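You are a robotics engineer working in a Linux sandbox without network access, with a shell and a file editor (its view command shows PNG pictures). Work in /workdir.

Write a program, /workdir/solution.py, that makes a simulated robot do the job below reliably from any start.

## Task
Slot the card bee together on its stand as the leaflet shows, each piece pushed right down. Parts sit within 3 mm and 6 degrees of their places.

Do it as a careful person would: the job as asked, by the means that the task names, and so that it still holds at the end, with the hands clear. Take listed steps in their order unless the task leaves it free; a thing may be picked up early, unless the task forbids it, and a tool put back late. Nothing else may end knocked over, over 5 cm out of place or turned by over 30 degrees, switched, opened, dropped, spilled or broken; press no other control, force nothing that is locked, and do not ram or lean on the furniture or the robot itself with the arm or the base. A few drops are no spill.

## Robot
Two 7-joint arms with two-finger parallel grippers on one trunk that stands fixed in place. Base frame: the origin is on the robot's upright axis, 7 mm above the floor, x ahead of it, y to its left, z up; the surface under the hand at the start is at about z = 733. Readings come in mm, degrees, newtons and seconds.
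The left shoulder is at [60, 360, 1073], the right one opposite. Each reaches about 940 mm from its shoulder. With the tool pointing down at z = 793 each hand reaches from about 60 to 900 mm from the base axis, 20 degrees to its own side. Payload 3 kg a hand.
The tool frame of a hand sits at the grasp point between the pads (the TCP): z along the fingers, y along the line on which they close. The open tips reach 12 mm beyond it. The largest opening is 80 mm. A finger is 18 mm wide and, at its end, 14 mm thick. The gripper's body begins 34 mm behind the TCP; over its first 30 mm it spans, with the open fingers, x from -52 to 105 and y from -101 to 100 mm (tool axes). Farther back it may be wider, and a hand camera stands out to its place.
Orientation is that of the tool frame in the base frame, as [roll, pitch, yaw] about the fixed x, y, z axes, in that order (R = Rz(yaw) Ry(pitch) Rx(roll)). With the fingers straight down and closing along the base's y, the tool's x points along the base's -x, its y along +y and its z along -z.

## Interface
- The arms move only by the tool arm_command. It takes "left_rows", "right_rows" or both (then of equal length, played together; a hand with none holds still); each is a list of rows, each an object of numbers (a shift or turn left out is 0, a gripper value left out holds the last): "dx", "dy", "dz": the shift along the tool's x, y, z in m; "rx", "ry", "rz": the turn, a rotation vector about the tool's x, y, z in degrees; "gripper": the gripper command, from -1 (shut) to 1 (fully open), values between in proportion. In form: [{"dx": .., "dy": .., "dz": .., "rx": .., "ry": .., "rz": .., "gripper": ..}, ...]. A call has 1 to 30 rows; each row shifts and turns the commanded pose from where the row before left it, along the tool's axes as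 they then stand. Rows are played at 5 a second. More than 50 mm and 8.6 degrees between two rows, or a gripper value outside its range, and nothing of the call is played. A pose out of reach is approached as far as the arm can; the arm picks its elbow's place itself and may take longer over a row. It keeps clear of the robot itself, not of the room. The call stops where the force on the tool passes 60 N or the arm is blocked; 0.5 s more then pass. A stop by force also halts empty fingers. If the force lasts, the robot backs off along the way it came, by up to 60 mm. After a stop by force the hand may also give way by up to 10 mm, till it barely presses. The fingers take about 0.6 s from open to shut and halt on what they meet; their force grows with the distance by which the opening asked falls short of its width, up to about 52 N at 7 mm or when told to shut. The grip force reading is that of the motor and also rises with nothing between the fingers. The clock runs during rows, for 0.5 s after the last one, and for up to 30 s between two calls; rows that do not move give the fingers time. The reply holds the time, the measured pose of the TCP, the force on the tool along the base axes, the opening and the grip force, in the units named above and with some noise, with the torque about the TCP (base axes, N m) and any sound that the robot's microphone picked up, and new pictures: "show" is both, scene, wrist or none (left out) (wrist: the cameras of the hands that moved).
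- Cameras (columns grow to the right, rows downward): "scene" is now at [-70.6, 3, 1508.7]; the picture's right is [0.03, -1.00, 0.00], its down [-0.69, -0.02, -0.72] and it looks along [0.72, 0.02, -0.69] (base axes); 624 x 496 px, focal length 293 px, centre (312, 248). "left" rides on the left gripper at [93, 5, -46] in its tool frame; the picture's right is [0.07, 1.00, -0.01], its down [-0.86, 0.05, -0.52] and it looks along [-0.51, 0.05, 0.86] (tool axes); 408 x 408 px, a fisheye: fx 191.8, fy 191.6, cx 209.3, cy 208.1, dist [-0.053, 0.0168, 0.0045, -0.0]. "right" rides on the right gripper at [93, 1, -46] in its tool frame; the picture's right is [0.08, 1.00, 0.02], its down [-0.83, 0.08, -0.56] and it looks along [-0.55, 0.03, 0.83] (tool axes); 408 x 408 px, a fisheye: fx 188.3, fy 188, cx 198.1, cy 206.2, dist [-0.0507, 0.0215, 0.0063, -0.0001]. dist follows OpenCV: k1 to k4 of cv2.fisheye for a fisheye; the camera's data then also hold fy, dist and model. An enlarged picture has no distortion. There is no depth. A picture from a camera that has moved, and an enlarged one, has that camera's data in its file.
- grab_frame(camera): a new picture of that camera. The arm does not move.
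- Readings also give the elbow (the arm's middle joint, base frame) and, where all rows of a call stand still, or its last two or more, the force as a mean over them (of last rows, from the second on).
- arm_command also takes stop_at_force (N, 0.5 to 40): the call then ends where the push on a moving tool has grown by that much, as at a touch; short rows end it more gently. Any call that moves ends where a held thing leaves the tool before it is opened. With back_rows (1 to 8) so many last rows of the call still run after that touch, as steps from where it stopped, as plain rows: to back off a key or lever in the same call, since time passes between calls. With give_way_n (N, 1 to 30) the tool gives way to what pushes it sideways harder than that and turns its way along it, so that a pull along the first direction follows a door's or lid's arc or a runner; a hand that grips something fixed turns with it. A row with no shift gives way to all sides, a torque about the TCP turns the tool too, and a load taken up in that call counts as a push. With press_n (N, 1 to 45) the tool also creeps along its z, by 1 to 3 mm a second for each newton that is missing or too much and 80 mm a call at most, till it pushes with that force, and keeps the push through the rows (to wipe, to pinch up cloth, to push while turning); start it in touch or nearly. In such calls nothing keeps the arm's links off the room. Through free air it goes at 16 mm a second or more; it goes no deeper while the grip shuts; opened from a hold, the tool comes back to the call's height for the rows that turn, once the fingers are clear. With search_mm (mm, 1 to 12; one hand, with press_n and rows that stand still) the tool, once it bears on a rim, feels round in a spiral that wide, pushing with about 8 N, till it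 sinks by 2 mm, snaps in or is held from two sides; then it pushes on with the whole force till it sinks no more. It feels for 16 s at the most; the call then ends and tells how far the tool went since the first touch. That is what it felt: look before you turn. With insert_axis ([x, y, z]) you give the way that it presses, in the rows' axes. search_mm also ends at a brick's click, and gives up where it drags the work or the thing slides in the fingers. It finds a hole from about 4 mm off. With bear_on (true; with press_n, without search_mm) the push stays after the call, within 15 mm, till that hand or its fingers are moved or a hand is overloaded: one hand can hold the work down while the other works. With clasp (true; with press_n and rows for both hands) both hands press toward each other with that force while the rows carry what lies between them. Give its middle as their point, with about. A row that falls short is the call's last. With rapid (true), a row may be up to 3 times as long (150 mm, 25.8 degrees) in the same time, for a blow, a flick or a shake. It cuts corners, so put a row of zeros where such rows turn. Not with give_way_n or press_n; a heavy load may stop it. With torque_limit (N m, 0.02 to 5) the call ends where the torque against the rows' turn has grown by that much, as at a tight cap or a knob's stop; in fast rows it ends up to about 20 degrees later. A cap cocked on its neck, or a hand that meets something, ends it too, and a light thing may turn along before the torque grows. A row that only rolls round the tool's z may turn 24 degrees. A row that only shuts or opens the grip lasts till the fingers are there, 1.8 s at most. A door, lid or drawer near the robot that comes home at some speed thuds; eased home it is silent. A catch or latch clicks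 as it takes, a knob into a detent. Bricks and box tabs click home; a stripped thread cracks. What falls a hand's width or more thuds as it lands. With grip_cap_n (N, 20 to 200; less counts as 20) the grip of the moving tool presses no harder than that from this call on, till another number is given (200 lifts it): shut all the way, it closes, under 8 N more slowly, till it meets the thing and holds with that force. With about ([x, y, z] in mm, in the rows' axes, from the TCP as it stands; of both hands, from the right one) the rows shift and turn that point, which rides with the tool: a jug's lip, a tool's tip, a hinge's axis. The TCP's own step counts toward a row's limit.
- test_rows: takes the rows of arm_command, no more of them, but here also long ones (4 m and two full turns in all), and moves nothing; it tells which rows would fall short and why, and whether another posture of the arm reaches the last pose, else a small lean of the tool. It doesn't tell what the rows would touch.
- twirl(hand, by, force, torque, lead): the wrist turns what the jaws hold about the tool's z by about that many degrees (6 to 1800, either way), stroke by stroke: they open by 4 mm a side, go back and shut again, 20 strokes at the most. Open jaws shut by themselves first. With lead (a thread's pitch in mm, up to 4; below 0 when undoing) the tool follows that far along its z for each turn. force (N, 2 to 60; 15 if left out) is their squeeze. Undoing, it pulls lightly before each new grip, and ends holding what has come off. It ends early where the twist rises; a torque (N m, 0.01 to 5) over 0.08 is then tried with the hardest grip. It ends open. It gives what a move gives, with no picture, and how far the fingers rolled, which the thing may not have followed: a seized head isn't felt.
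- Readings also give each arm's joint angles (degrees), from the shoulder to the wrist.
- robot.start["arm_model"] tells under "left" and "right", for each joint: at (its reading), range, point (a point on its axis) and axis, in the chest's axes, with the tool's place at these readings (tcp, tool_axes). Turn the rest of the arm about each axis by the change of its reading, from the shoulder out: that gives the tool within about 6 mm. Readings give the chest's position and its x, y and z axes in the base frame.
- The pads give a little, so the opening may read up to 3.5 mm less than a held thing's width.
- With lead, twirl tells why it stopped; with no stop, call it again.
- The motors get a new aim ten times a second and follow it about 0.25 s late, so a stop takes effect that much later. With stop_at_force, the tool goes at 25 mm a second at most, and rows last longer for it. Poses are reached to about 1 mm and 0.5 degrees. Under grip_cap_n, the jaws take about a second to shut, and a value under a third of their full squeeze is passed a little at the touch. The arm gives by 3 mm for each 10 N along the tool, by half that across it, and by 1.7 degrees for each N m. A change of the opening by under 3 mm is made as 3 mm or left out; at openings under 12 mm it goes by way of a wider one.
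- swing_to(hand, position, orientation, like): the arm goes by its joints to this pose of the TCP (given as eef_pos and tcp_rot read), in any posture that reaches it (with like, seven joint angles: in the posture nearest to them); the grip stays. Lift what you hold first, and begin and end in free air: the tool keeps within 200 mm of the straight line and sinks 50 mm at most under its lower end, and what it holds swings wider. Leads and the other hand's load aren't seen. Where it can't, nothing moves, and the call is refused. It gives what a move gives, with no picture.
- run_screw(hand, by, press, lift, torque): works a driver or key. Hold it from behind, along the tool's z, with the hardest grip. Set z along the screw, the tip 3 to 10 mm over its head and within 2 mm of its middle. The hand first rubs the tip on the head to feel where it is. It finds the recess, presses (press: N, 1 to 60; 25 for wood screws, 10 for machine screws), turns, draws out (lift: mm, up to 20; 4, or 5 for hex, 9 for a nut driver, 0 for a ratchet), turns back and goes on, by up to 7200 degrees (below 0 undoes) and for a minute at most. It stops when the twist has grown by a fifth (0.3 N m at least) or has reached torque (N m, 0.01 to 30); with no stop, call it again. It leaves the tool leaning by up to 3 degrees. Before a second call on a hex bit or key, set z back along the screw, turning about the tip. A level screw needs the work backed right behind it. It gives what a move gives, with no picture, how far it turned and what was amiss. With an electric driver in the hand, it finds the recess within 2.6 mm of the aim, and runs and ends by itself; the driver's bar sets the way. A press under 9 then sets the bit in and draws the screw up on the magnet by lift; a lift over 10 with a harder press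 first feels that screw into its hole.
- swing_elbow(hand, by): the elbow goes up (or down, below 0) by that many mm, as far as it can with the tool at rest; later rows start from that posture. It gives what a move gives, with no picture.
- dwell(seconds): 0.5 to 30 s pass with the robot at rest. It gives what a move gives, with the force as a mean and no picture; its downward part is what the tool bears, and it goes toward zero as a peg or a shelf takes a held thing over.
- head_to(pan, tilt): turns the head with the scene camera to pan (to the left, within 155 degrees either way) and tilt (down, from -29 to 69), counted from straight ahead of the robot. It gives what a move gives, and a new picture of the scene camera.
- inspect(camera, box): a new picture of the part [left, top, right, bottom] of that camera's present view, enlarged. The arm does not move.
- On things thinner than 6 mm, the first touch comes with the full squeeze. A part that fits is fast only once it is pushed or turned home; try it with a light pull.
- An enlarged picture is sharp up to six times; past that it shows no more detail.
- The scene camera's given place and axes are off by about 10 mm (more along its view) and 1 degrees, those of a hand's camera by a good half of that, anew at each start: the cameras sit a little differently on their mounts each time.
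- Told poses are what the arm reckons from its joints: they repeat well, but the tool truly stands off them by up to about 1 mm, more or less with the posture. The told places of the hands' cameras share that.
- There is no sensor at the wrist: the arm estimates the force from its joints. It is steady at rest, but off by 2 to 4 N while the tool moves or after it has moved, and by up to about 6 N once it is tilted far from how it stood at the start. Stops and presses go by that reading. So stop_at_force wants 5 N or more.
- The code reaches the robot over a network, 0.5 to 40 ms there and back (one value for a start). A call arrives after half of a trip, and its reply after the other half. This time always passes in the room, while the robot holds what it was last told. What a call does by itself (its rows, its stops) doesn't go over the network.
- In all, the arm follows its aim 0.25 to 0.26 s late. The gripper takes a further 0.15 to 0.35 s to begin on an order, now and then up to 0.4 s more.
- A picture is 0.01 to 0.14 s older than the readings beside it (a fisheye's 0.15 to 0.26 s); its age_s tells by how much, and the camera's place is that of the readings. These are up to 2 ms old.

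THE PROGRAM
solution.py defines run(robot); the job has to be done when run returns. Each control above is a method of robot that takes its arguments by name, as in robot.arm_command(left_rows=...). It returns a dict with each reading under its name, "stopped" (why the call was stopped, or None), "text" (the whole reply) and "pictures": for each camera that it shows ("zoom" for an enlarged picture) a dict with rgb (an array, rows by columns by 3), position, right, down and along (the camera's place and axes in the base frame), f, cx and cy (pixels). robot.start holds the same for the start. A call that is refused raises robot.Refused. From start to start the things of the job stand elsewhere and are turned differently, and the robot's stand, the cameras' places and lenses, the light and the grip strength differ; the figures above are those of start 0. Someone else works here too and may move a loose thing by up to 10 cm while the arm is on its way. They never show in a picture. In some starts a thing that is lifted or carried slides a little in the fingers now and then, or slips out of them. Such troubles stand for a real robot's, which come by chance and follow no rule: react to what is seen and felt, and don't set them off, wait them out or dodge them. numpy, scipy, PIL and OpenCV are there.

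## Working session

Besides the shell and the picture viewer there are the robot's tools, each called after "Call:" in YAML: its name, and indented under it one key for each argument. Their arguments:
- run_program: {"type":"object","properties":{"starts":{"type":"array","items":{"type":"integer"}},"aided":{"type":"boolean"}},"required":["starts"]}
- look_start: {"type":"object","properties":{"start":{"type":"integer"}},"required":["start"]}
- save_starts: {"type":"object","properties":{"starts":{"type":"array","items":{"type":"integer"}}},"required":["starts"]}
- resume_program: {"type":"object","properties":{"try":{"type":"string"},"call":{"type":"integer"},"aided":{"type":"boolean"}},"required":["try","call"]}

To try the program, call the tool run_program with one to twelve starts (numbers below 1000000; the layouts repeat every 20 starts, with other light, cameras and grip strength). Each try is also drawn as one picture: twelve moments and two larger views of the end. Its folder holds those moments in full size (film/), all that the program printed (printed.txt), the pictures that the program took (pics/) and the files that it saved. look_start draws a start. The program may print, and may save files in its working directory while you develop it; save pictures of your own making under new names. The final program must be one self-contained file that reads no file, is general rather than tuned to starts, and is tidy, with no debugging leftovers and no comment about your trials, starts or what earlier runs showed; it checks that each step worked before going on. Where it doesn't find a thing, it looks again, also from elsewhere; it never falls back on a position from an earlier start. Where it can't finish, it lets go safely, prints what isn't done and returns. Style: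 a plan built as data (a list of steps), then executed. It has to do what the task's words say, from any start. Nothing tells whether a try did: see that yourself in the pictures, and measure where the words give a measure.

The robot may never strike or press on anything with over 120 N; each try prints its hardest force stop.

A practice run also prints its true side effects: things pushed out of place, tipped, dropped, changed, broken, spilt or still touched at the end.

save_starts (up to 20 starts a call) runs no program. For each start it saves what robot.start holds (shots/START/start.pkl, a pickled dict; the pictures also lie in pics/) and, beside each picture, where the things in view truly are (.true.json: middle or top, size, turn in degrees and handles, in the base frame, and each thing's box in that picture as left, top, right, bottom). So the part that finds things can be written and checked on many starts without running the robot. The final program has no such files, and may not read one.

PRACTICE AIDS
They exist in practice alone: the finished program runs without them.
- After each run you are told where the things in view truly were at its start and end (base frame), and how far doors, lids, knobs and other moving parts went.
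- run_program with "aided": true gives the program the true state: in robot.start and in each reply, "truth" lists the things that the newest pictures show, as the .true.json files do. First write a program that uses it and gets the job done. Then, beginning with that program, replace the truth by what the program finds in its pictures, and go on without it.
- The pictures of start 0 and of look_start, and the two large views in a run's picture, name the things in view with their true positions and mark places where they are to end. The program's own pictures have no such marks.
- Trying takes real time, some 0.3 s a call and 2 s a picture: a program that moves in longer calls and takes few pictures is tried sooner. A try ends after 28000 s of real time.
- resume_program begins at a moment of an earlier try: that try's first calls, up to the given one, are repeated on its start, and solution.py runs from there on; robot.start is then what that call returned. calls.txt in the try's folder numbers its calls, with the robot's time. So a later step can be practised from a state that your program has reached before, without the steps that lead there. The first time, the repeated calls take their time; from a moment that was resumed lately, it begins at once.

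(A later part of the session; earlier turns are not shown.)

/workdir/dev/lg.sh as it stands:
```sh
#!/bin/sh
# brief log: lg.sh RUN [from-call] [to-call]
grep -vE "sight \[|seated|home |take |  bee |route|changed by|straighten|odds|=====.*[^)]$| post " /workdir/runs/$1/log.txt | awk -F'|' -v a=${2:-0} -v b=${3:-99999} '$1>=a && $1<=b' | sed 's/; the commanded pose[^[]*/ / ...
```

Call:
run_program:
  starts: [209,211,212,214,215,216]

```text
start 209: the program ran to its end; ended at 724 s after 550 calls; force stops 0; side effects: none; picture: runs/030_start209/film.png
truly, at the start (base frame, mm): bee stand middle [597.0, -219.0, 763.0], turned -88.0 degrees; card bee body middle [749.0, 76.0, 798.0], turned -99.0 degrees; small black card disc middle [608.0, 200.0, 779.0], turned -101.0 degrees; yellow card disc middle [598.0, 102.0, 786.0], turned 81.0 degrees; large black card disc middle [598.0, 133.0, 789.0], turned 71.0 degrees; yellow card disc middle [585.0, 16.0, 786.0], turned 81.0 degrees; small black card disc middle [598.0, 46.0, 779.0], turned 94.0 degrees; card wing middle [702.0, 156.0, 795.0], turned -99.0 degrees; card wing middle [689.0, 74.0, 795.0], turned -99.0 degrees; card feeler piece middle [648.0, -36.0, 785.0], turned -99.0 degrees; bee parts rack middle [656.0, 79.0, 759.0], turned -99.0 degrees; bee leaflet middle [897.0, -155.0, 880.0], turned -102.0 degrees; crimper frame middle [836.0, -283.0, 1431.0], turned -96.0 degrees; top plate middle [773.0, -468.0, 1393.0], turned -96.0 degrees
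truly, at the end (base frame, mm): bee stand middle [441.0, -231.0, 763.0], turned -64.0 degrees; card bee body middle [441.0, -230.0, 804.0], turned -64.0 degrees; small black card disc middle [426.0, -200.0, 822.0], turned -64.0 degrees; yellow card disc middle [436.0, -221.0, 822.0], turned 116.0 degrees; large black card disc middle [446.0, -242.0, 823.0], turned 115.0 degrees; yellow card disc middle [457.0, -263.0, 822.0], turned 116.0 degrees; small black card disc middle [467.0, -284.0, 822.0], turned 115.0 degrees; card wing middle [461.0, -235.0, 869.0], turned -63.0 degrees; card wing middle [432.0, -249.0, 869.0], turned -64.0 degrees; card feeler piece middle [409.0, -165.0, 850.0], turned -65.0 degrees
front yellow disc: the left arm was stopped on its way
rear small disc: the left arm fell short of its aim
rear small disc: the left arm did not get to its aim
rear small disc: the left arm did not get to its aim
rear small disc: the left arm did not get to its aim

start 211: the program ran to its end; ended at 583 s after 442 calls; force stops 0; side effects: none; picture: runs/030_start211/film.png
truly, at the start (base frame, mm): bee stand middle [672.0, -213.0, 756.0], turned -95.0 degrees; card bee body middle [736.0, 70.0, 790.0], turned -99.0 degrees; small black card disc middle [597.0, 170.0, 772.0], turned 93.0 degrees; yellow card disc middle [586.0, 97.0, 778.0], turned 81.0 degrees; large black card disc middle [593.0, 140.0, 782.0], turned 81.0 degrees; yellow card disc middle [584.0, 19.0, 778.0], turned 83.0 degrees; small black card disc middle [578.0, 65.0, 772.0], turned 78.0 degrees; card wing middle [690.0, 150.0, 787.0], turned -99.0 degrees; card wing middle [677.0, 68.0, 787.0], turned -99.0 degrees; card feeler piece middle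 [637.0, -50.0, 778.0], turned 72.0 degrees; bee parts rack middle [644.0, 73.0, 752.0], turned -99.0 degrees; bee leaflet middle [912.0, -143.0, 873.0], turned -94.0 degrees; crimper frame middle [835.0, -267.0, 1418.0], turned -91.0 degrees; top plate middle [794.0, -463.0, 1384.0], turned -91.0 degrees
truly, at the end (base frame, mm): bee stand middle [432.0, -242.0, 756.0], turned -66.0 degrees; card bee body middle [432.0, -241.0, 796.0], turned -65.0 degrees; small black card disc middle [418.0, -210.0, 815.0], turned -65.0 degrees; yellow card disc middle [427.0, -231.0, 815.0], turned 115.0 degrees; large black card disc middle [437.0, -253.0, 815.0], turned 115.0 degrees; yellow card disc middle [447.0, -274.0, 815.0], turned 115.0 degrees; small black card disc middle [457.0, -295.0, 815.0], turned 115.0 degrees; card wing middle [452.0, -246.0, 861.0], turned -66.0 degrees; card wing middle [422.0, -259.0, 861.0], turned -66.0 degrees; card feeler piece middle [402.0, -175.0, 843.0], turned 115.0 degrees

start 212: the program ran to its end; ended at 1274 s after 729 calls; force stops 0; side effects: none; picture: runs/030_start212/film.png
truly, at the start (base frame, mm): bee stand middle [690.0, -243.0, 758.0], turned -112.0 degrees; card bee body middle [796.0, 28.0, 796.0], turned -99.0 degrees; small black card disc middle [648.0, 141.0, 776.0], turned 77.0 degrees; yellow card disc middle [629.0, 50.0, 783.0], turned 80.0 degrees; large black card disc middle [647.0, 114.0, 786.0], turned 77.0 degrees; yellow card disc middle [618.0, -46.0, 783.0], turned 84.0 degrees; small black card disc middle [625.0, 11.0, 776.0], turned -99.0 degrees; card wing middle [745.0, 115.0, 792.0], turned -99.0 degrees; card wing middle [731.0, 26.0, 792.0], turned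 -99.0 degrees; card feeler piece middle [681.0, -81.0, 782.0], turned 89.0 degrees; bee parts rack middle [694.0, 32.0, 753.0], turned -99.0 degrees
truly, at the end (base frame, mm): bee stand middle [520.0, -148.0, 758.0], turned -65.0 degrees; card bee body middle [520.0, -148.0, 802.0], turned -65.0 degrees; small black card disc middle [650.0, 322.0, 776.0], turned 76.0 degrees; yellow card disc middle [630.0, 231.0, 783.0], turned 80.0 degrees; large black card disc middle [648.0, 295.0, 786.0], turned 77.0 degrees; yellow card disc middle [618.0, 135.0, 783.0], turned 83.0 degrees; small black card disc middle [625.0, 192.0, 776.0], turned -99.0 degrees; card wing middle [747.0, 296.0, 792.0], turned -99.0 degrees; card wing middle [732.0, 207.0, 792.0], turned -99.0 degrees; card feeler piece middle [681.0, 99.0, 782.0], turned 89.0 degrees
large disc onto the middle: the large black disc was not found
large disc onto the middle: the large black disc was not found
large disc onto the middle: there is no room for the fingers at the large black disc
large disc onto the middle: the large black disc was not found
large disc onto the middle: the large black disc was not found
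large disc onto the middle: the large black disc was not found
large disc onto the middle: the large black disc was not found
large disc onto the middle: there is no room for the fingers at the large black disc
Not done: large disc onto the middle; front yellow disc; rear yellow disc; front small disc; rear small disc; feelers onto the head; check what the wings will cover; far wing; near wing; slide the rack back; check the whole bee

start 214: the program ran to its end; ended at 677 s after 496 calls; force stops 0; side effects: none; picture: runs/030_start214/film.png
truly, at the start (base frame, mm): bee stand middle [738.0, -195.0, 761.0], turned -53.0 degrees; card bee body middle [796.0, 79.0, 796.0], turned -90.0 degrees; small black card disc middle [646.0, 152.0, 778.0], turned 96.0 degrees; yellow card disc middle [655.0, 66.0, 784.0], turned 96.0 degrees; large black card disc middle [650.0, 109.0, 787.0], turned 96.0 degrees; yellow card disc middle [663.0, -20.0, 784.0], turned 96.0 degrees; small black card disc middle [649.0, 34.0, 778.0], turned 89.0 degrees; card wing middle [741.0, 142.0, 793.0], turned -84.0 degrees; card wing middle [749.0, 61.0, 793.0], turned -84.0 degrees; card feeler piece middle [736.0, -64.0, 783.0], turned 82.0 degrees; bee parts rack middle [715.0, 58.0, 757.0], turned -84.0 degrees; bee leaflet middle [1008.0, -192.0, 879.0], turned -78.0 degrees
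truly, at the end (base frame, mm): bee stand middle [561.0, -119.0, 761.0], turned -65.0 degrees; card bee body middle [560.0, -119.0, 802.0], turned -65.0 degrees; small black card disc middle [546.0, -88.0, 820.0], turned 115.0 degrees; yellow card disc middle [556.0, -109.0, 820.0], turned 115.0 degrees; large black card disc middle [565.0, -130.0, 820.0], turned 114.0 degrees; yellow card disc middle [575.0, -151.0, 820.0], turned 115.0 degrees; small black card disc middle [585.0, -172.0, 820.0], turned 115.0 degrees; card wing middle [580.0, -123.0, 866.0], turned -66.0 degrees; card wing middle [551.0, -137.0, 866.0], turned -66.0 degrees; card feeler piece middle [530.0, -53.0, 848.0], turned 115.0 degrees

start 215: the program ran to its end; ended at 1239 s after 843 calls; force stops 0; side effects: bee rib0 on the floor; picture: runs/030_start215/film.png
truly, at the start (base frame, mm): bee stand middle [677.0, -206.0, 752.0], turned -94.0 degrees; card bee body middle [778.0, 146.0, 787.0], turned -73.0 degrees; small black card disc middle [594.0, 182.0, 769.0], turned 108.0 degrees; yellow card disc middle [622.0, 111.0, 775.0], turned 111.0 degrees; large black card disc middle [608.0, 140.0, 779.0], turned 108.0 degrees; yellow card disc middle [650.0, 13.0, 775.0], turned 108.0 degrees; small black card disc middle [636.0, 56.0, 769.0], turned 108.0 degrees; card wing middle [691.0, 194.0, 784.0], turned -72.0 degrees; card wing middle [718.0, 114.0, 784.0], turned -72.0 degrees; card feeler piece middle [744.0, -1.0, 775.0], turned 107.0 degrees; bee parts rack middle [685.0, 103.0, 748.0], turned -72.0 degrees; bee leaflet middle [978.0, -175.0, 869.0], turned -87.0 degrees
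truly, at the end (base frame, mm): bee stand middle [491.0, -190.0, 752.0], turned -65.0 degrees; card bee body middle [490.0, -189.0, 793.0], turned -66.0 degrees; small black card disc middle [154.0, -233.0, -2.0], turned -22.0 degrees; yellow card disc middle [486.0, -179.0, 813.0], turned 114.0 degrees; large black card disc middle [496.0, -201.0, 813.0], turned 114.0 degrees; yellow card disc middle [506.0, -222.0, 813.0], turned -66.0 degrees; small black card disc middle [476.0, -158.0, 812.0], turned 114.0 degrees; card wing middle [691.0, 194.0, 784.0], turned -72.0 degrees; card wing middle [718.0, 114.0, 784.0], turned -72.0 degrees; card feeler piece middle [744.0, -1.0, 775.0], turned 108.0 degrees
front small disc: the small black disc is not in its place
front small disc: the left arm was stopped on its way
rear small disc: the small black disc was not found
rear small disc: the small black disc was not found
rear small disc: the small black disc is not where it was
rear small disc: the small black disc is not where it was
rear small disc: the small black disc was not found
rear small disc: the small black disc was not found
rear small disc: the small black disc was not found
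rear small disc: the small black disc was not found
Not done: rear small disc; feelers onto the head; check what the wings will cover; far wing; near wing; slide the rack back; check the whole bee

start 216: the program ran to its end; ended at 533 s after 417 calls; force stops 0; side effects: none; picture: runs/030_start216/film.png
truly, at the start (base frame, mm): bee stand middle [676.0, -115.0, 746.0], turned -70.0 degrees; card bee body middle [744.0, 213.0, 782.0], turned -78.0 degrees; small black card disc middle [580.0, 285.0, 763.0], turned 97.0 degrees; yellow card disc middle [591.0, 186.0, 770.0], turned -78.0 degrees; large black card disc middle [575.0, 238.0, 773.0], turned 97.0 degrees; yellow card disc middle [604.0, 89.0, 770.0], turned 102.0 degrees; small black card disc middle [608.0, 132.0, 763.0], turned 95.0 degrees; card wing middle [671.0, 273.0, 779.0], turned -78.0 degrees; card wing middle [688.0, 191.0, 779.0], turned -78.0 degrees; card feeler piece middle [681.0, 61.0, 769.0], turned 110.0 degrees; bee parts rack middle [654.0, 184.0, 743.0], turned -78.0 degrees; bee leaflet middle [924.0, 4.0, 863.0], turned -82.0 degrees; crimper frame middle [899.0, -136.0, 1412.0], turned -84.0 degrees
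truly, at the end (base frame, mm): bee stand middle [512.0, -172.0, 746.0], turned -65.0 degrees; card bee body middle [512.0, -171.0, 788.0], turned -65.0 degrees; small black card disc middle [497.0, -140.0, 807.0], turned 115.0 degrees; yellow card disc middle [507.0, -161.0, 807.0], turned -65.0 degrees; large black card disc middle [517.0, -183.0, 807.0], turned 117.0 degrees; yellow card disc middle [527.0, -204.0, 807.0], turned 115.0 degrees; small black card disc middle [537.0, -225.0, 807.0], turned 115.0 degrees; card wing middle [532.0, -175.0, 854.0], turned -64.0 degrees; card wing middle [502.0, -190.0, 854.0], turned -63.0 degrees; card feeler piece middle [481.0, -104.0, 835.0], turned -65.0 degrees
```

```bash
cd /workdir; grep -h -E "felt|END" runs/030_*/log.txt | cut -c1-60; echo 209; sh dev/lg.sh 030_start209 | grep -E "TROUBLE|seek|!" | cut -c1-150;  grep -E "short by|straighten" runs/030_start209/log.txt | sed 's/  */ /g' | cut -c1-520 | head -8; echo 212; sh dev/lg.sh 030_start212 0 260
```

```text
44|83s felt -1.2802793052146626
550|825s END k 0.968 z 748.5 slab [347.8 753.1 748.5] -6.5 c
44|84s felt 0.18756433100588765
442|798s END k 0.963 z 741.0 slab [262.  721.7 741. ] -1.8 c
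44|84s felt 0.05335234695610325
729|1336s END k 1.055 z 742.1 slab [327.5 651.5 742.1] -0.7 
44|82s felt -5.163453695144767
496|880s END k 0.965 z 746.7 slab [278.1 660.  746.7] 4.5 cp
44|70s felt -0.3420861687171737
843|1105s END k 0.985 z 737.2 slab [278.4 707.7 737.2] 1.8 c
44|72s felt 0.0026047883304727293
417|663s END k 0.983 z 732.0 slab [201.9 776.1 732. ] 5.8 cp
209
153|227s ! arm_command {} left joints allow a turn about the tool's z of: [270, -140.0] stopped in row 3 (left hand): the held thing left the tool [54
153|227s TROUBLE the left arm was stopped on its way
196|279s seek yellow disc [592. 104. 791.5] [595.8 103.2 786.9] [-0.15, -0.99, 0.0] 0.9124729037284851 [d014]
353|502s ! arm_command {} left hand out of reach, approached as far as the arm can: row 6 (row 6: the arm is stretched; short by 5.0 mm and 8.0 degree
353|502s TROUBLE the left arm fell short of its aim
357|506s ! arm_command {} left hand out of reach, approached as far as the arm can: row 3 (row 3: the arm is stretched; short by 7.0 mm and 0.0 degree
358|506s ! arm_command {} left hand out of reach, approached as far as the arm can: row 2 (row 2: the arm is stretched; short by 20.0 mm and 0.0 degre
358|506s TROUBLE the left arm did not get to its aim
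360|507s ! arm_command {} left hand out of reach, approached as far as the arm can: row 2 (row 2: the arm is stretched; short by 7.0 mm and 0.0 degree
361|508s ! arm_command {} left hand out of reach, approached as far as the arm can: row 1 (row 1: the arm is stretched; short by 10.0 mm and 0.0 degre
361|508s TROUBLE the left arm did not get to its aim
363|509s ! arm_command {} left hand out of reach, approached as far as the arm can: row 1 (row 1: the arm is stretched; short by 23.0 mm and 0.0 degre
363|509s TROUBLE the left arm did not get to its aim
159|234s straighten left [17.2, -9.3, -46.3, 140.1, -8.9, 46.7, -22.8] [-29.0, -6.5, 0.0, 140.3, -0.2, 45.9, -28.8]
189|267s straighten left [-12.8, 14.0, 49.8, 116.9, -13.4, 54.9, 94.0] [36.7, 9.0, -1.9, 117.3, 0.4, 53.6, 84.6]
353|502s ! arm_command {} left hand out of reach, approached as far as the arm can: row 6 (row 6: the arm is stretched; short by 5.0 mm and 8.0 degrees) left joints allow a turn about the tool's z of: [160.0, -170.0] [439.6, -290.3, 882.3] [-0.3, 0.3, -1.0] 7.8 [-179.9, -24.7, 62.6] [67.2, 77.3, -9.6, 20.6, -10.3, 97.3, -53.4]
357|506s ! arm_command {} left hand out of reach, approached as far as the arm can: row 3 (row 3: the arm is stretched; short by 7.0 mm and 0.0 degrees) left joints allow a turn about the tool's z of: [160.0, -180.0] [436.5, -292.1, 893.3] [-1.0, 0.6, -0.8] 7.8 [-179.9, -24.7, 62.6] [70.7, 71.3, -17.1, 31.2, -3.7, 93.2, -54.2]
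358|506s ! arm_command {} left hand out of reach, approached as far as the arm can: row 2 (row 2: the arm is stretched; short by 20.0 mm and 0.0 degrees) left joints allow a turn about the tool's z of: [150.0, -180.0] [435.7, -291.3, 933.9] [-0.1, 0.7, -1.6] 7.8 [179.6, -24.6, 62.8] [70.9, 69.4, -18.2, 29.0, -3.2, 96.9, -55.2]
360|507s ! arm_command {} left hand out of reach, approached as far as the arm can: row 2 (row 2: the arm is stretched; short by 7.0 mm and 0.0 degrees) left joints allow a turn about the tool's z of: [150.0, -180.0] [434.4, -291.6, 937.5] [0.2, 1.4, -1.1] 7.8 [179.6, -24.7, 62.8] [70.7, 70.0, -18.1, 27.1, -3.3, 98.1, -55.2]
361|508s ! arm_command {} left hand out of reach, approached as far as the arm can: row 1 (row 1: the arm is stretched; short by 10.0 mm and 0.0 degrees) left joints allow a turn about the tool's z of: [150.0, -180.0] [433.4, -290.8, 949.8] [-0.1, 0.3, 0.6] 7.8 [179.6, -24.6, 62.8] [70.7, 69.2, -18.1, 26.9, -3.4, 99.1, -55.5]
363|509s ! arm_command {} left hand out of reach, approached as far as the arm can: row 1 (row 1: the arm is stretched; short by 23.0 mm and 0.0 degrees) left joints allow a turn about the tool's z of: [150.0, -180.0] [432.5, -289.4, 960.9] [0.1, -0.2, -0.9] 7.8 [179.6, -24.6, 62.8] [70.5, 69.2, -18.1, 25.2, -3.5, 100.7, -55.8]
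212
44|84s felt 0.05335234695610325
44|87s survey [0.83, 0.94, 0.79, 0.79, 0.85, 0.86, 0.88, 0.88, 0.45, 0.54, 0.95] [d001]
55|180s stroke left [578.8 42.9 765.2] 171 20 76 -1.6 [-2.7 1.6 -4.8] [ 1.3 -7.6 15.1]
69|200s refind rack [694.4 212.6 742.1] [0.83, 0.78, 0.78, 0.83, 0.84, 0.91, 0.9, 0.46, 0.96] [d002]
118|258s TROUBLE the large black disc was not found
118|258s ===== large disc onto the middle (recover)
137|278s refind stand [ 520.5 -148.2 741.3] [0.92, 0.9] [d008]
147|289s refind rack [694.3 212.8 741.6] [0.8, 0.8, 0.78, 0.83, 0.93, 0.9, 0.95] [d009]
159|307s seek large black disc [648. 304. 769.1] [647.1 305.1 782.5] [-0.28, 0.56, 0.78] 0.3661761 [d010]
168|323s seek large black disc [608. 272. 817.1] [653. 303.8 773.5] [-0.59, -0.79, 0.16] 0.4381536 [d011]
177|339s seek large black disc [632. 192. 769.1] [650.4 299.3 776.9] [-0.65, -0.72, 0.23] 0.4082849 [d012]
186|357s seek small black disc [648. 312. 769.1] [641.5 308. 776.9] [-0.48, 0.34, 0.81] 0.37614184617996216 [d013]
195|371s seek small black disc [616. 272. 817.1] [642.9 309.2 777.2] [-0.49, -0.77, 0.41] 0.3824598789215088 [d014]
206|387s seek small black disc [696. 264. 745.1] [644.8 307.7 781.3] [-0.46, 0.17, 0.87] 0.31338023190072944 [d015]
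209|392s TROUBLE the large black disc was not found
209|392s ===== large disc onto the middle (recover)
222|405s refind stand [ 520.6 -148.2 741.3] [0.9, 0.91] [d017]
233|418s refind rack [694.2 212.9 741.6] [0.79, 0.79, 0.79, 0.84, 0.9, 0.89, 0.96] [d018]
245|436s seek large black disc [648. 296. 785.1] [644.3 303.8 783.2] [-0.36, 0.57, 0.74] 0.35935426 [d019]
256|453s seek large black disc [648. 72. 745.1] [680.5 101.4 741.9] [0.09, -0.09, 0.99] 0.7568317 [d020]
```

```bash
cd /workdir && ls && ls runs | tail -20 && wc -l src/*.py && cat src/a_geometry.py
```

```text
dev
pics
runs
shots
solution.py
src
start0
tmp
020_start43
021_start101
021_start103
021_start105
021_start107
021_start108
021_start110
022_start103
023_start108
024_start108
025_start108
026_start110
027_start45
028_start45
030_start209
030_start211
030_start212
030_start214
030_start215
030_start216
   331 src/a_geometry.py
   353 src/b_vision.py
   142 src/c_robot.py
   481 src/d_scene.py
   470 src/e_handling.py
   389 src/f_job.py
  2166 total
"""Slots the card bee together on its stand, in the order of the leaflet.

The left arm builds; the right one sets out the stand and lends its camera as a second eye.
Every thing is found by fitting a model of its outline to the pictures. Cards are only ever held
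by their faces: one that has fallen flat is slid over the table's edge and taken from there.
Lengths are in mm and angles in degrees; a pose is a 4 x 4 matrix. The job is the list PLAN at
the end of this file.
"""
import contextlib
import itertools
from collections import Counter, namedtuple

import cv2
import numpy as np
from scipy.linalg import expm, logm
from scipy.ndimage import gaussian_filter
from scipy.sparse.csgraph import dijkstra
from scipy.spatial.transform import Rotation


class Trouble(Exception):
    """A step did not work out."""


# ---------------------------------------------------------------------------- poses

UP = np.array([0.0, 0.0, 1.0])


def shift(x=0.0, y=0.0, z=0.0):
    pose = np.eye(4)
    pose[:3, 3] = x, y, z
    return pose


def turn(axis, degrees):
    pose = np.eye(4)
    pose[:3, :3] = Rotation.from_euler(axis, degrees, degrees=True).as_matrix()
    return pose


def turn_onto(start, end):
    """The least turn that takes one direction to another."""
    pose = np.eye(4)
    pose[:3, :3] = Rotation.align_vectors([end], [start])[0].as_matrix()
    return pose


def about(point, rotation):
    return shift(*point) @ rotation @ shift(*-point)


def poses_from(steps):
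    """The pose for each row of three shifts and a rotation vector."""
    steps = np.asarray(steps, float)
    poses = np.zeros(steps.shape[:-1] + (4, 4))
    poses[..., :3, :3] = Rotation.from_rotvec(steps[..., 3:], degrees=True).as_matrix()
    poses[..., :3, 3] = steps[..., :3]
    poses[..., 3, 3] = 1
    return poses


def step_between(start, end):
    """Shifts and rotation vector that lead from one pose to another, in the axes of the first."""
    step = np.linalg.inv(start) @ end
    return np.r_[step[:3, 3], Rotation.from_matrix(step[:3, :3]).as_rotvec(degrees=True)]


def poses_along(start, end, length, angle):
    """Poses on the straight way to `end`, no more than `length` and `angle` apart."""
    step = step_between(start, end)
    count = int(np.ceil(max(norm(step[:3]) / length, norm(step[3:]) / angle, 1)))
    return list(start @ poses_from(np.outer(np.arange(1, count + 1) / count, step)))


def moved(pose, points):
    return np.asarray(points, float) @ pose[:3, :3].T + pose[:3, 3]


def swept(poses, points):
    """The points as moved by each of the poses."""
    poses = np.asarray(poses)
    return points @ poses[:, :3, :3].transpose(0, 2, 1) + poses[:, None, :3, 3]


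def norm(vectors):
    return np.linalg.norm(vectors, axis=-1)


def unit(vectors):
    return vectors / np.maximum(norm(vectors), 1e-9)[..., None]


def heading_of(vector):
    return np.degrees(np.arctan2(vector[1], vector[0]))


def angle_between(first, second):
    return np.degrees(np.arccos(np.clip(first @ second, -1, 1)))


def towards(heading):
    return turn("z", heading)[:3, 0]


def wrapped(degrees):
    return (degrees + 180) % 360 - 180


# ---------------------------------------------------------------------------- shapes

TABLE, WOOD, GREEN, YELLOW, BLACK, RED, WHITE, RIM, OWN, FOREIGN = range(10)
CUT = 255
CARD = 3.0

# Points on a shape's surface: the normal of their face, the way into that face, and its colour.
Marks = namedtuple("Marks", "points normals inward colours")


def marks(points, normal, inward, colour):
    return Marks(points, np.broadcast_to(normal, points.shape), np.broadcast_to(inward, points.shape),
                 np.broadcast_to(colour, len(points)))


def joined(several):
    return Marks(*(np.concatenate(column) for column in zip(*several)))


def chosen(some, which):
    return Marks(*(column[which] for column in some))


def outward(beyond):
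    """The distance from a box, negative inside it, of points that lie so far beyond its sides."""
    return norm(np.maximum(beyond, 0)) + np.minimum(beyond.max(axis=-1), 0)


class Box:
    """A block between bounds in x, y and z."""

    def __init__(self, x, y, z, colour=WHITE, spacing=4.0):
        self.low, self.high = np.sort([x, y, z], axis=1).T.astype(float)
        edges, faces, axes = [], [], np.eye(3)
        middle, half = (self.low + self.high) / 2, (self.high - self.low) / 2

        def ticks(axis, step):
            count = max(2, round(2 * half[axis] / step))
            return np.outer((np.arange(count) + 0.5) / count * 2 - 1, half * axes[axis])

        for (a, b, c), sign in itertools.product(itertools.permutations(range(3)), (-1, 1)):
            normal = sign * axes[a]
            centre = middle + half * normal
            for inward in (axes[b], -axes[b]):
                edges.append(marks(centre - half * inward + ticks(c, spacing), normal, inward, colour))
            if b < c:
                grid = ticks(b, 2 * spacing)[:, None] + ticks(c, 2 * spacing)
                faces.append(marks(centre + grid.reshape(-1, 3), normal, 0.0, colour))
        self.edges, self.faces = joined(edges), joined(faces)

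    def distance(self, points):
        return outward(np.maximum(self.low - points, points - self.high))

    def crossing(self, eye, points):
        """The shares of the way at which the lines from `eye` to the points enter and leave the bounds."""
        rays = points - eye + 1e-9
        first, second = (self.low + 0.2 - eye) / rays, (self.high - 0.2 - eye) / rays
        return (np.maximum(np.minimum(first, second).max(axis=1), 0),
                np.minimum(np.maximum(first, second).min(axis=1), 1))

    def hit(self, eye, points):
        """The share of the way at which each line of sight is blocked; 1 where it is free."""
        enter, leave = self.crossing(eye, points)
        return np.where(enter < leave, enter, 1.0)


class Card(Box):
    """A flat piece in the x-z plane, made by painting and cutting polygons in turn."""

    GRAIN = 0.125

    def __init__(self, layers):
        corners = np.vstack([polygon for _, polygon in layers])
        self.origin = corners.min(axis=0) - 4
        paint = np.full((np.ptp(corners, axis=0)[::-1] / self.GRAIN + 64).astype(int), CUT, np.uint8)
        for colour, polygon in layers:
            cv2.fillPoly(paint, [np.rint((polygon - self.origin) / self.GRAIN).astype(np.int32)], colour)
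        solid = np.uint8(paint != CUT)
        self.field = self.GRAIN * (cv2.distanceTransform(1 - solid, cv2.DIST_L2, 5)
                                   - cv2.distanceTransform(solid, cv2.DIST_L2, 5))
        rows, columns = np.nonzero(self.field[::28, ::28] < -0.7)
        inner, inner_colours = self.lifted(np.c_[columns, rows] * 28), paint[rows * 28, columns * 28]
        rim, rim_inward = self.outline(solid)
        patches = [(colour, *self.outline(np.uint8(paint == colour))) for colour in np.unique(paint)[:-1]]
        edges, faces = [], []
        for normal in np.array([[0.0, 1, 0], [0.0, -1, 0]]):
            offset = normal * CARD / 2
            edges.append(marks(rim + offset, -rim_inward, -normal, RIM))
            edges += [marks(points + offset, normal, inward, colour) for colour, points, inward in patches]
            faces.append(marks(inner + offset, normal, 0.0, inner_colours))
        self.edges, self.faces = joined(edges), joined(faces)
        self.low, self.high = self.edges.points.min(axis=0), self.edges.points.max(axis=0)

    def lifted(self, cells):
        return np.insert(cells * self.GRAIN + self.origin, 1, 0.0, axis=1)

    def outline(self, mask):
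        """Points along the border of a mask, and the way into the mask at each."""
        points, along = [], []
        for contour in cv2.findContours(mask, cv2.RETR_LIST, cv2.CHAIN_APPROX_NONE)[0]:
            line = self.lifted(contour[:, 0])
            points.append(line[6::14])
            along.append((np.roll(line, -6, axis=0) - np.roll(line, 6, axis=0))[6::14])
        return np.vstack(points), unit(np.cross([0, 1, 0], np.vstack(along)))

    def flat_distance(self, points):
        cells = np.rint((points[..., ::2] - self.origin) / self.GRAIN).astype(int)
        inside = np.clip(cells, 0, np.array(self.field.shape[::-1]) - 1)
        return self.field[inside[..., 1], inside[..., 0]] + norm(cells - inside) * self.GRAIN

    def distance(self, points):
        return outward(np.stack([self.flat_distance(points), np.abs(points[..., 1]) - CARD / 2], axis=-1))

    def hit(self, eye, points):
        enter, leave = self.crossing(eye, points)
        near = np.flatnonzero(enter < leave)
        shares = np.linspace(enter[near], leave[near], 12)[..., None]
        near = near[(self.flat_distance(eye + shares * (points[near] - eye)) < -0.3).any(axis=0)]
        result = np.ones(len(points))
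        result[near] = enter[near]
        return result


class Shape:
    """Solids that are fast to each other."""

    def __init__(self, name, *solids):
        self.name, self.solids = name, solids
        self.edges = joined([solid.edges for solid in solids])
        self.faces = joined([solid.faces for solid in solids])
        points = np.vstack([self.edges.points, self.faces.points])
        self.skin = points[np.unique(np.rint(points / 2), axis=0, return_index=True)[1]]
        self.middle = self.faces.points.mean(axis=0)
        self.low, self.high = points.min(axis=0), points.max(axis=0)
        self.radius = norm(self.high - self.low) / 2

    def probes(self):
        """Marks all over one side of the shape, and just outside its first solid, where its colours should end."""
        plate = self.solids[0]
        broad = np.argmin(plate.high - plate.low)
        halo = marks(plate.edges.points - 7 * plate.edges.inward, plate.edges.normals, 0.0, FOREIGN)
        halo = chosen(halo, (plate.distance(halo.points) > 6) & (halo.normals[:, broad] > 0))
        return joined([chosen(self.faces, self.faces.normals[:, broad] >= 0), halo])

    def distance(self, points):
        return np.min([solid.distance(points) for solid in self.solids], axis=0)

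    def hit(self, eye, points):
        return np.min([solid.hit(eye, points) for solid in self.solids], axis=0)


def oval(x, z, half_width, half_height):
    angles = np.radians(np.arange(0, 360, 3))
    return np.c_[x + half_width * np.cos(angles), z + half_height * np.sin(angles)]


def oblong(x0, x1, z0, z1):
    return np.array([(x0, z0), (x1, z0), (x1, z1), (x0, z1)], float)


def mirrored(half):
    return np.array(half + [(-x, z) for x, z in reversed(half)], float)


def slot(x, end, mouth):
    """The cut for an upright slot with a chamfered mouth."""
    out = np.sign(mouth - end)
    return CUT, mirrored([(1.8, end), (1.8, mouth - 4 * out), (5.8, mouth + 4 * out)]) + (x, 0)


def disc(name, colour, radius, *more):
    flat = -0.86 * radius
    return Shape(name, Card([(colour, np.maximum(oval(0, 0, radius, radius), (-radius, flat))),
                             slot(0, 0, flat), *more]))


def holder(x, y, length, across):
    """The rails and end blocks that hold one piece upright on the rack."""
    half = length / 2
    spans = [((-half, half), (side * 2.3, side * 6.1)) for side in (-1, 1)]
    spans += [((side * half, side * (half + 3.5)), (-6.1, 6.1)) for side in (-1, 1)]
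    return [Box(np.add(x, span[across]), np.add(y, span[1 - across]), (8, 20), WOOD, 5) for span in spans]


ABDOMEN, HEAD = oval(0, 0, 70, 27), oval(-89, 0, 26, 25)
TAB = np.array([(-32, 0), (-32, -59), (-30, -61), (6, -61), (8, -59), (8, 0)])
BODY = Shape("body", Card([
    (BLACK, ABDOMEN), (BLACK, HEAD), (BLACK, TAB), (BLACK, np.array([(66, -7), (87, 0), (66, 7)])),
    (GREEN, np.minimum(TAB, (8, -27))), (YELLOW, np.minimum(HEAD, (-67.5, 25))),
    *((YELLOW, np.clip(ABDOMEN, (x - 12, -25), (x + 12, 27))[np.abs(ABDOMEN[:, 0] - x) < 15]) for x in (-24, 24)),
    *(slot(x, 0, 27 * np.sqrt(1 - (x / 70) ** 2)) for x in (-48, -24, 0, 24, 48)), slot(-88, 12, 25)]))
LARGE_DISC = disc("large black disc", BLACK, 38, slot(-17, 22, 35), slot(17, 22, 35))
YELLOW_DISC = disc("yellow disc", YELLOW, 34)
SMALL_DISC = disc("small black disc", BLACK, 27)
FEELERS = Shape("feeler piece", Card([
    (RED, mirrored([(11, -12), (11, 18), (21.7, 42), (16.5, 43), (5.2, 18)])),
    (RED, oval(-19, 43, 7, 7)), (RED, oval(19, 43, 7, 7)), slot(0, 0, -12)]))
WING = Shape("wing", Card([
    (WHITE, mirrored([(13.5, -12), (13.5, 3.5), (25.5, 25.3)])), (WHITE, oval(0, 39, 29, 29)), slot(0, 0, -12)]))

# What stands on the rack: the piece, where its holder is, the holder's length, and whether it runs along y.
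STOCK = [(WING, -85, 35, 30, 0), (WING, 0, 35, 30, 0), (BODY, -10, 96, 42, 0), (FEELERS, 118, 10, 25, 1),
         (YELLOW_DISC, -15, -62, 62, 1), (YELLOW_DISC, 75, -62, 62, 1), (LARGE_DISC, -60, -62, 68, 1),
         (SMALL_DISC, -105, -62, 51, 1), (SMALL_DISC, 30, -62, 51, 1)]
BOARD = Box((-140, 140), (-117.5, 117.5), (1, 8), WOOD, 3)
RACK = Shape("rack", BOARD, *(box for _, *place in STOCK for box in holder(*place)))
STAND = Shape("stand", Box((-70, 70), (-45, 45), (1.5, 12.7), WOOD, 4),
              Box((-32.2, 32.2), (-13.8, 13.8), (14.5, 32), GREEN, 2))

# The table, reckoned from its front left corner; only the two edges that meet there are looked for.
SLAB = Shape("table", Box((0, 1000), (-2000, 0), (-400, 0), TABLE, 100))
SLAB.edges = joined([marks(np.linspace((0, 0, 0), (0, -1200, 0), 400), UP, (1.0, 0, 0), TABLE),
                     marks(np.linspace((0, 0, 0), (450, 0, 0), 150), UP, (0, -1.0, 0), TABLE)])

PAD = Shape("pad", Box((-8.8, 8.8), (0, 9.4), (-6.6, 8.7), BLACK, 0.7))
FINGER = Shape("finger", Box((-9, 9), (0, 14.5), (-7, 12), BLACK, 2), Box((-10, 10), (8, 18), (-9, -5), spacing=2),
               Box((-10, 10), (10, 22), (-15, -9), spacing=2), Box((-10, 10), (12, 26), (-34, -15), spacing=2))
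PALM = Shape("palm", Box((-23, 23), (-102, 102), (-60, -34), spacing=5),
             Box((-54, 34), (-102, 102), (-110, -56), spacing=8), Box((-55, 55), (-55, 55), (-260, -100), spacing=15),
             Box((72, 116), (-22, 26), (-85, -34), BLACK, 5), Box((30, 100), (-8, 12), (-125, -70), BLACK, 15))
LINK = Shape("arm", Box((-75, 75), (-75, 75), (-70, 200), WHITE, 100), Box((-75, 75), (-75, 75), (200, 470), BLACK, 100))
TIP = 12.0
```

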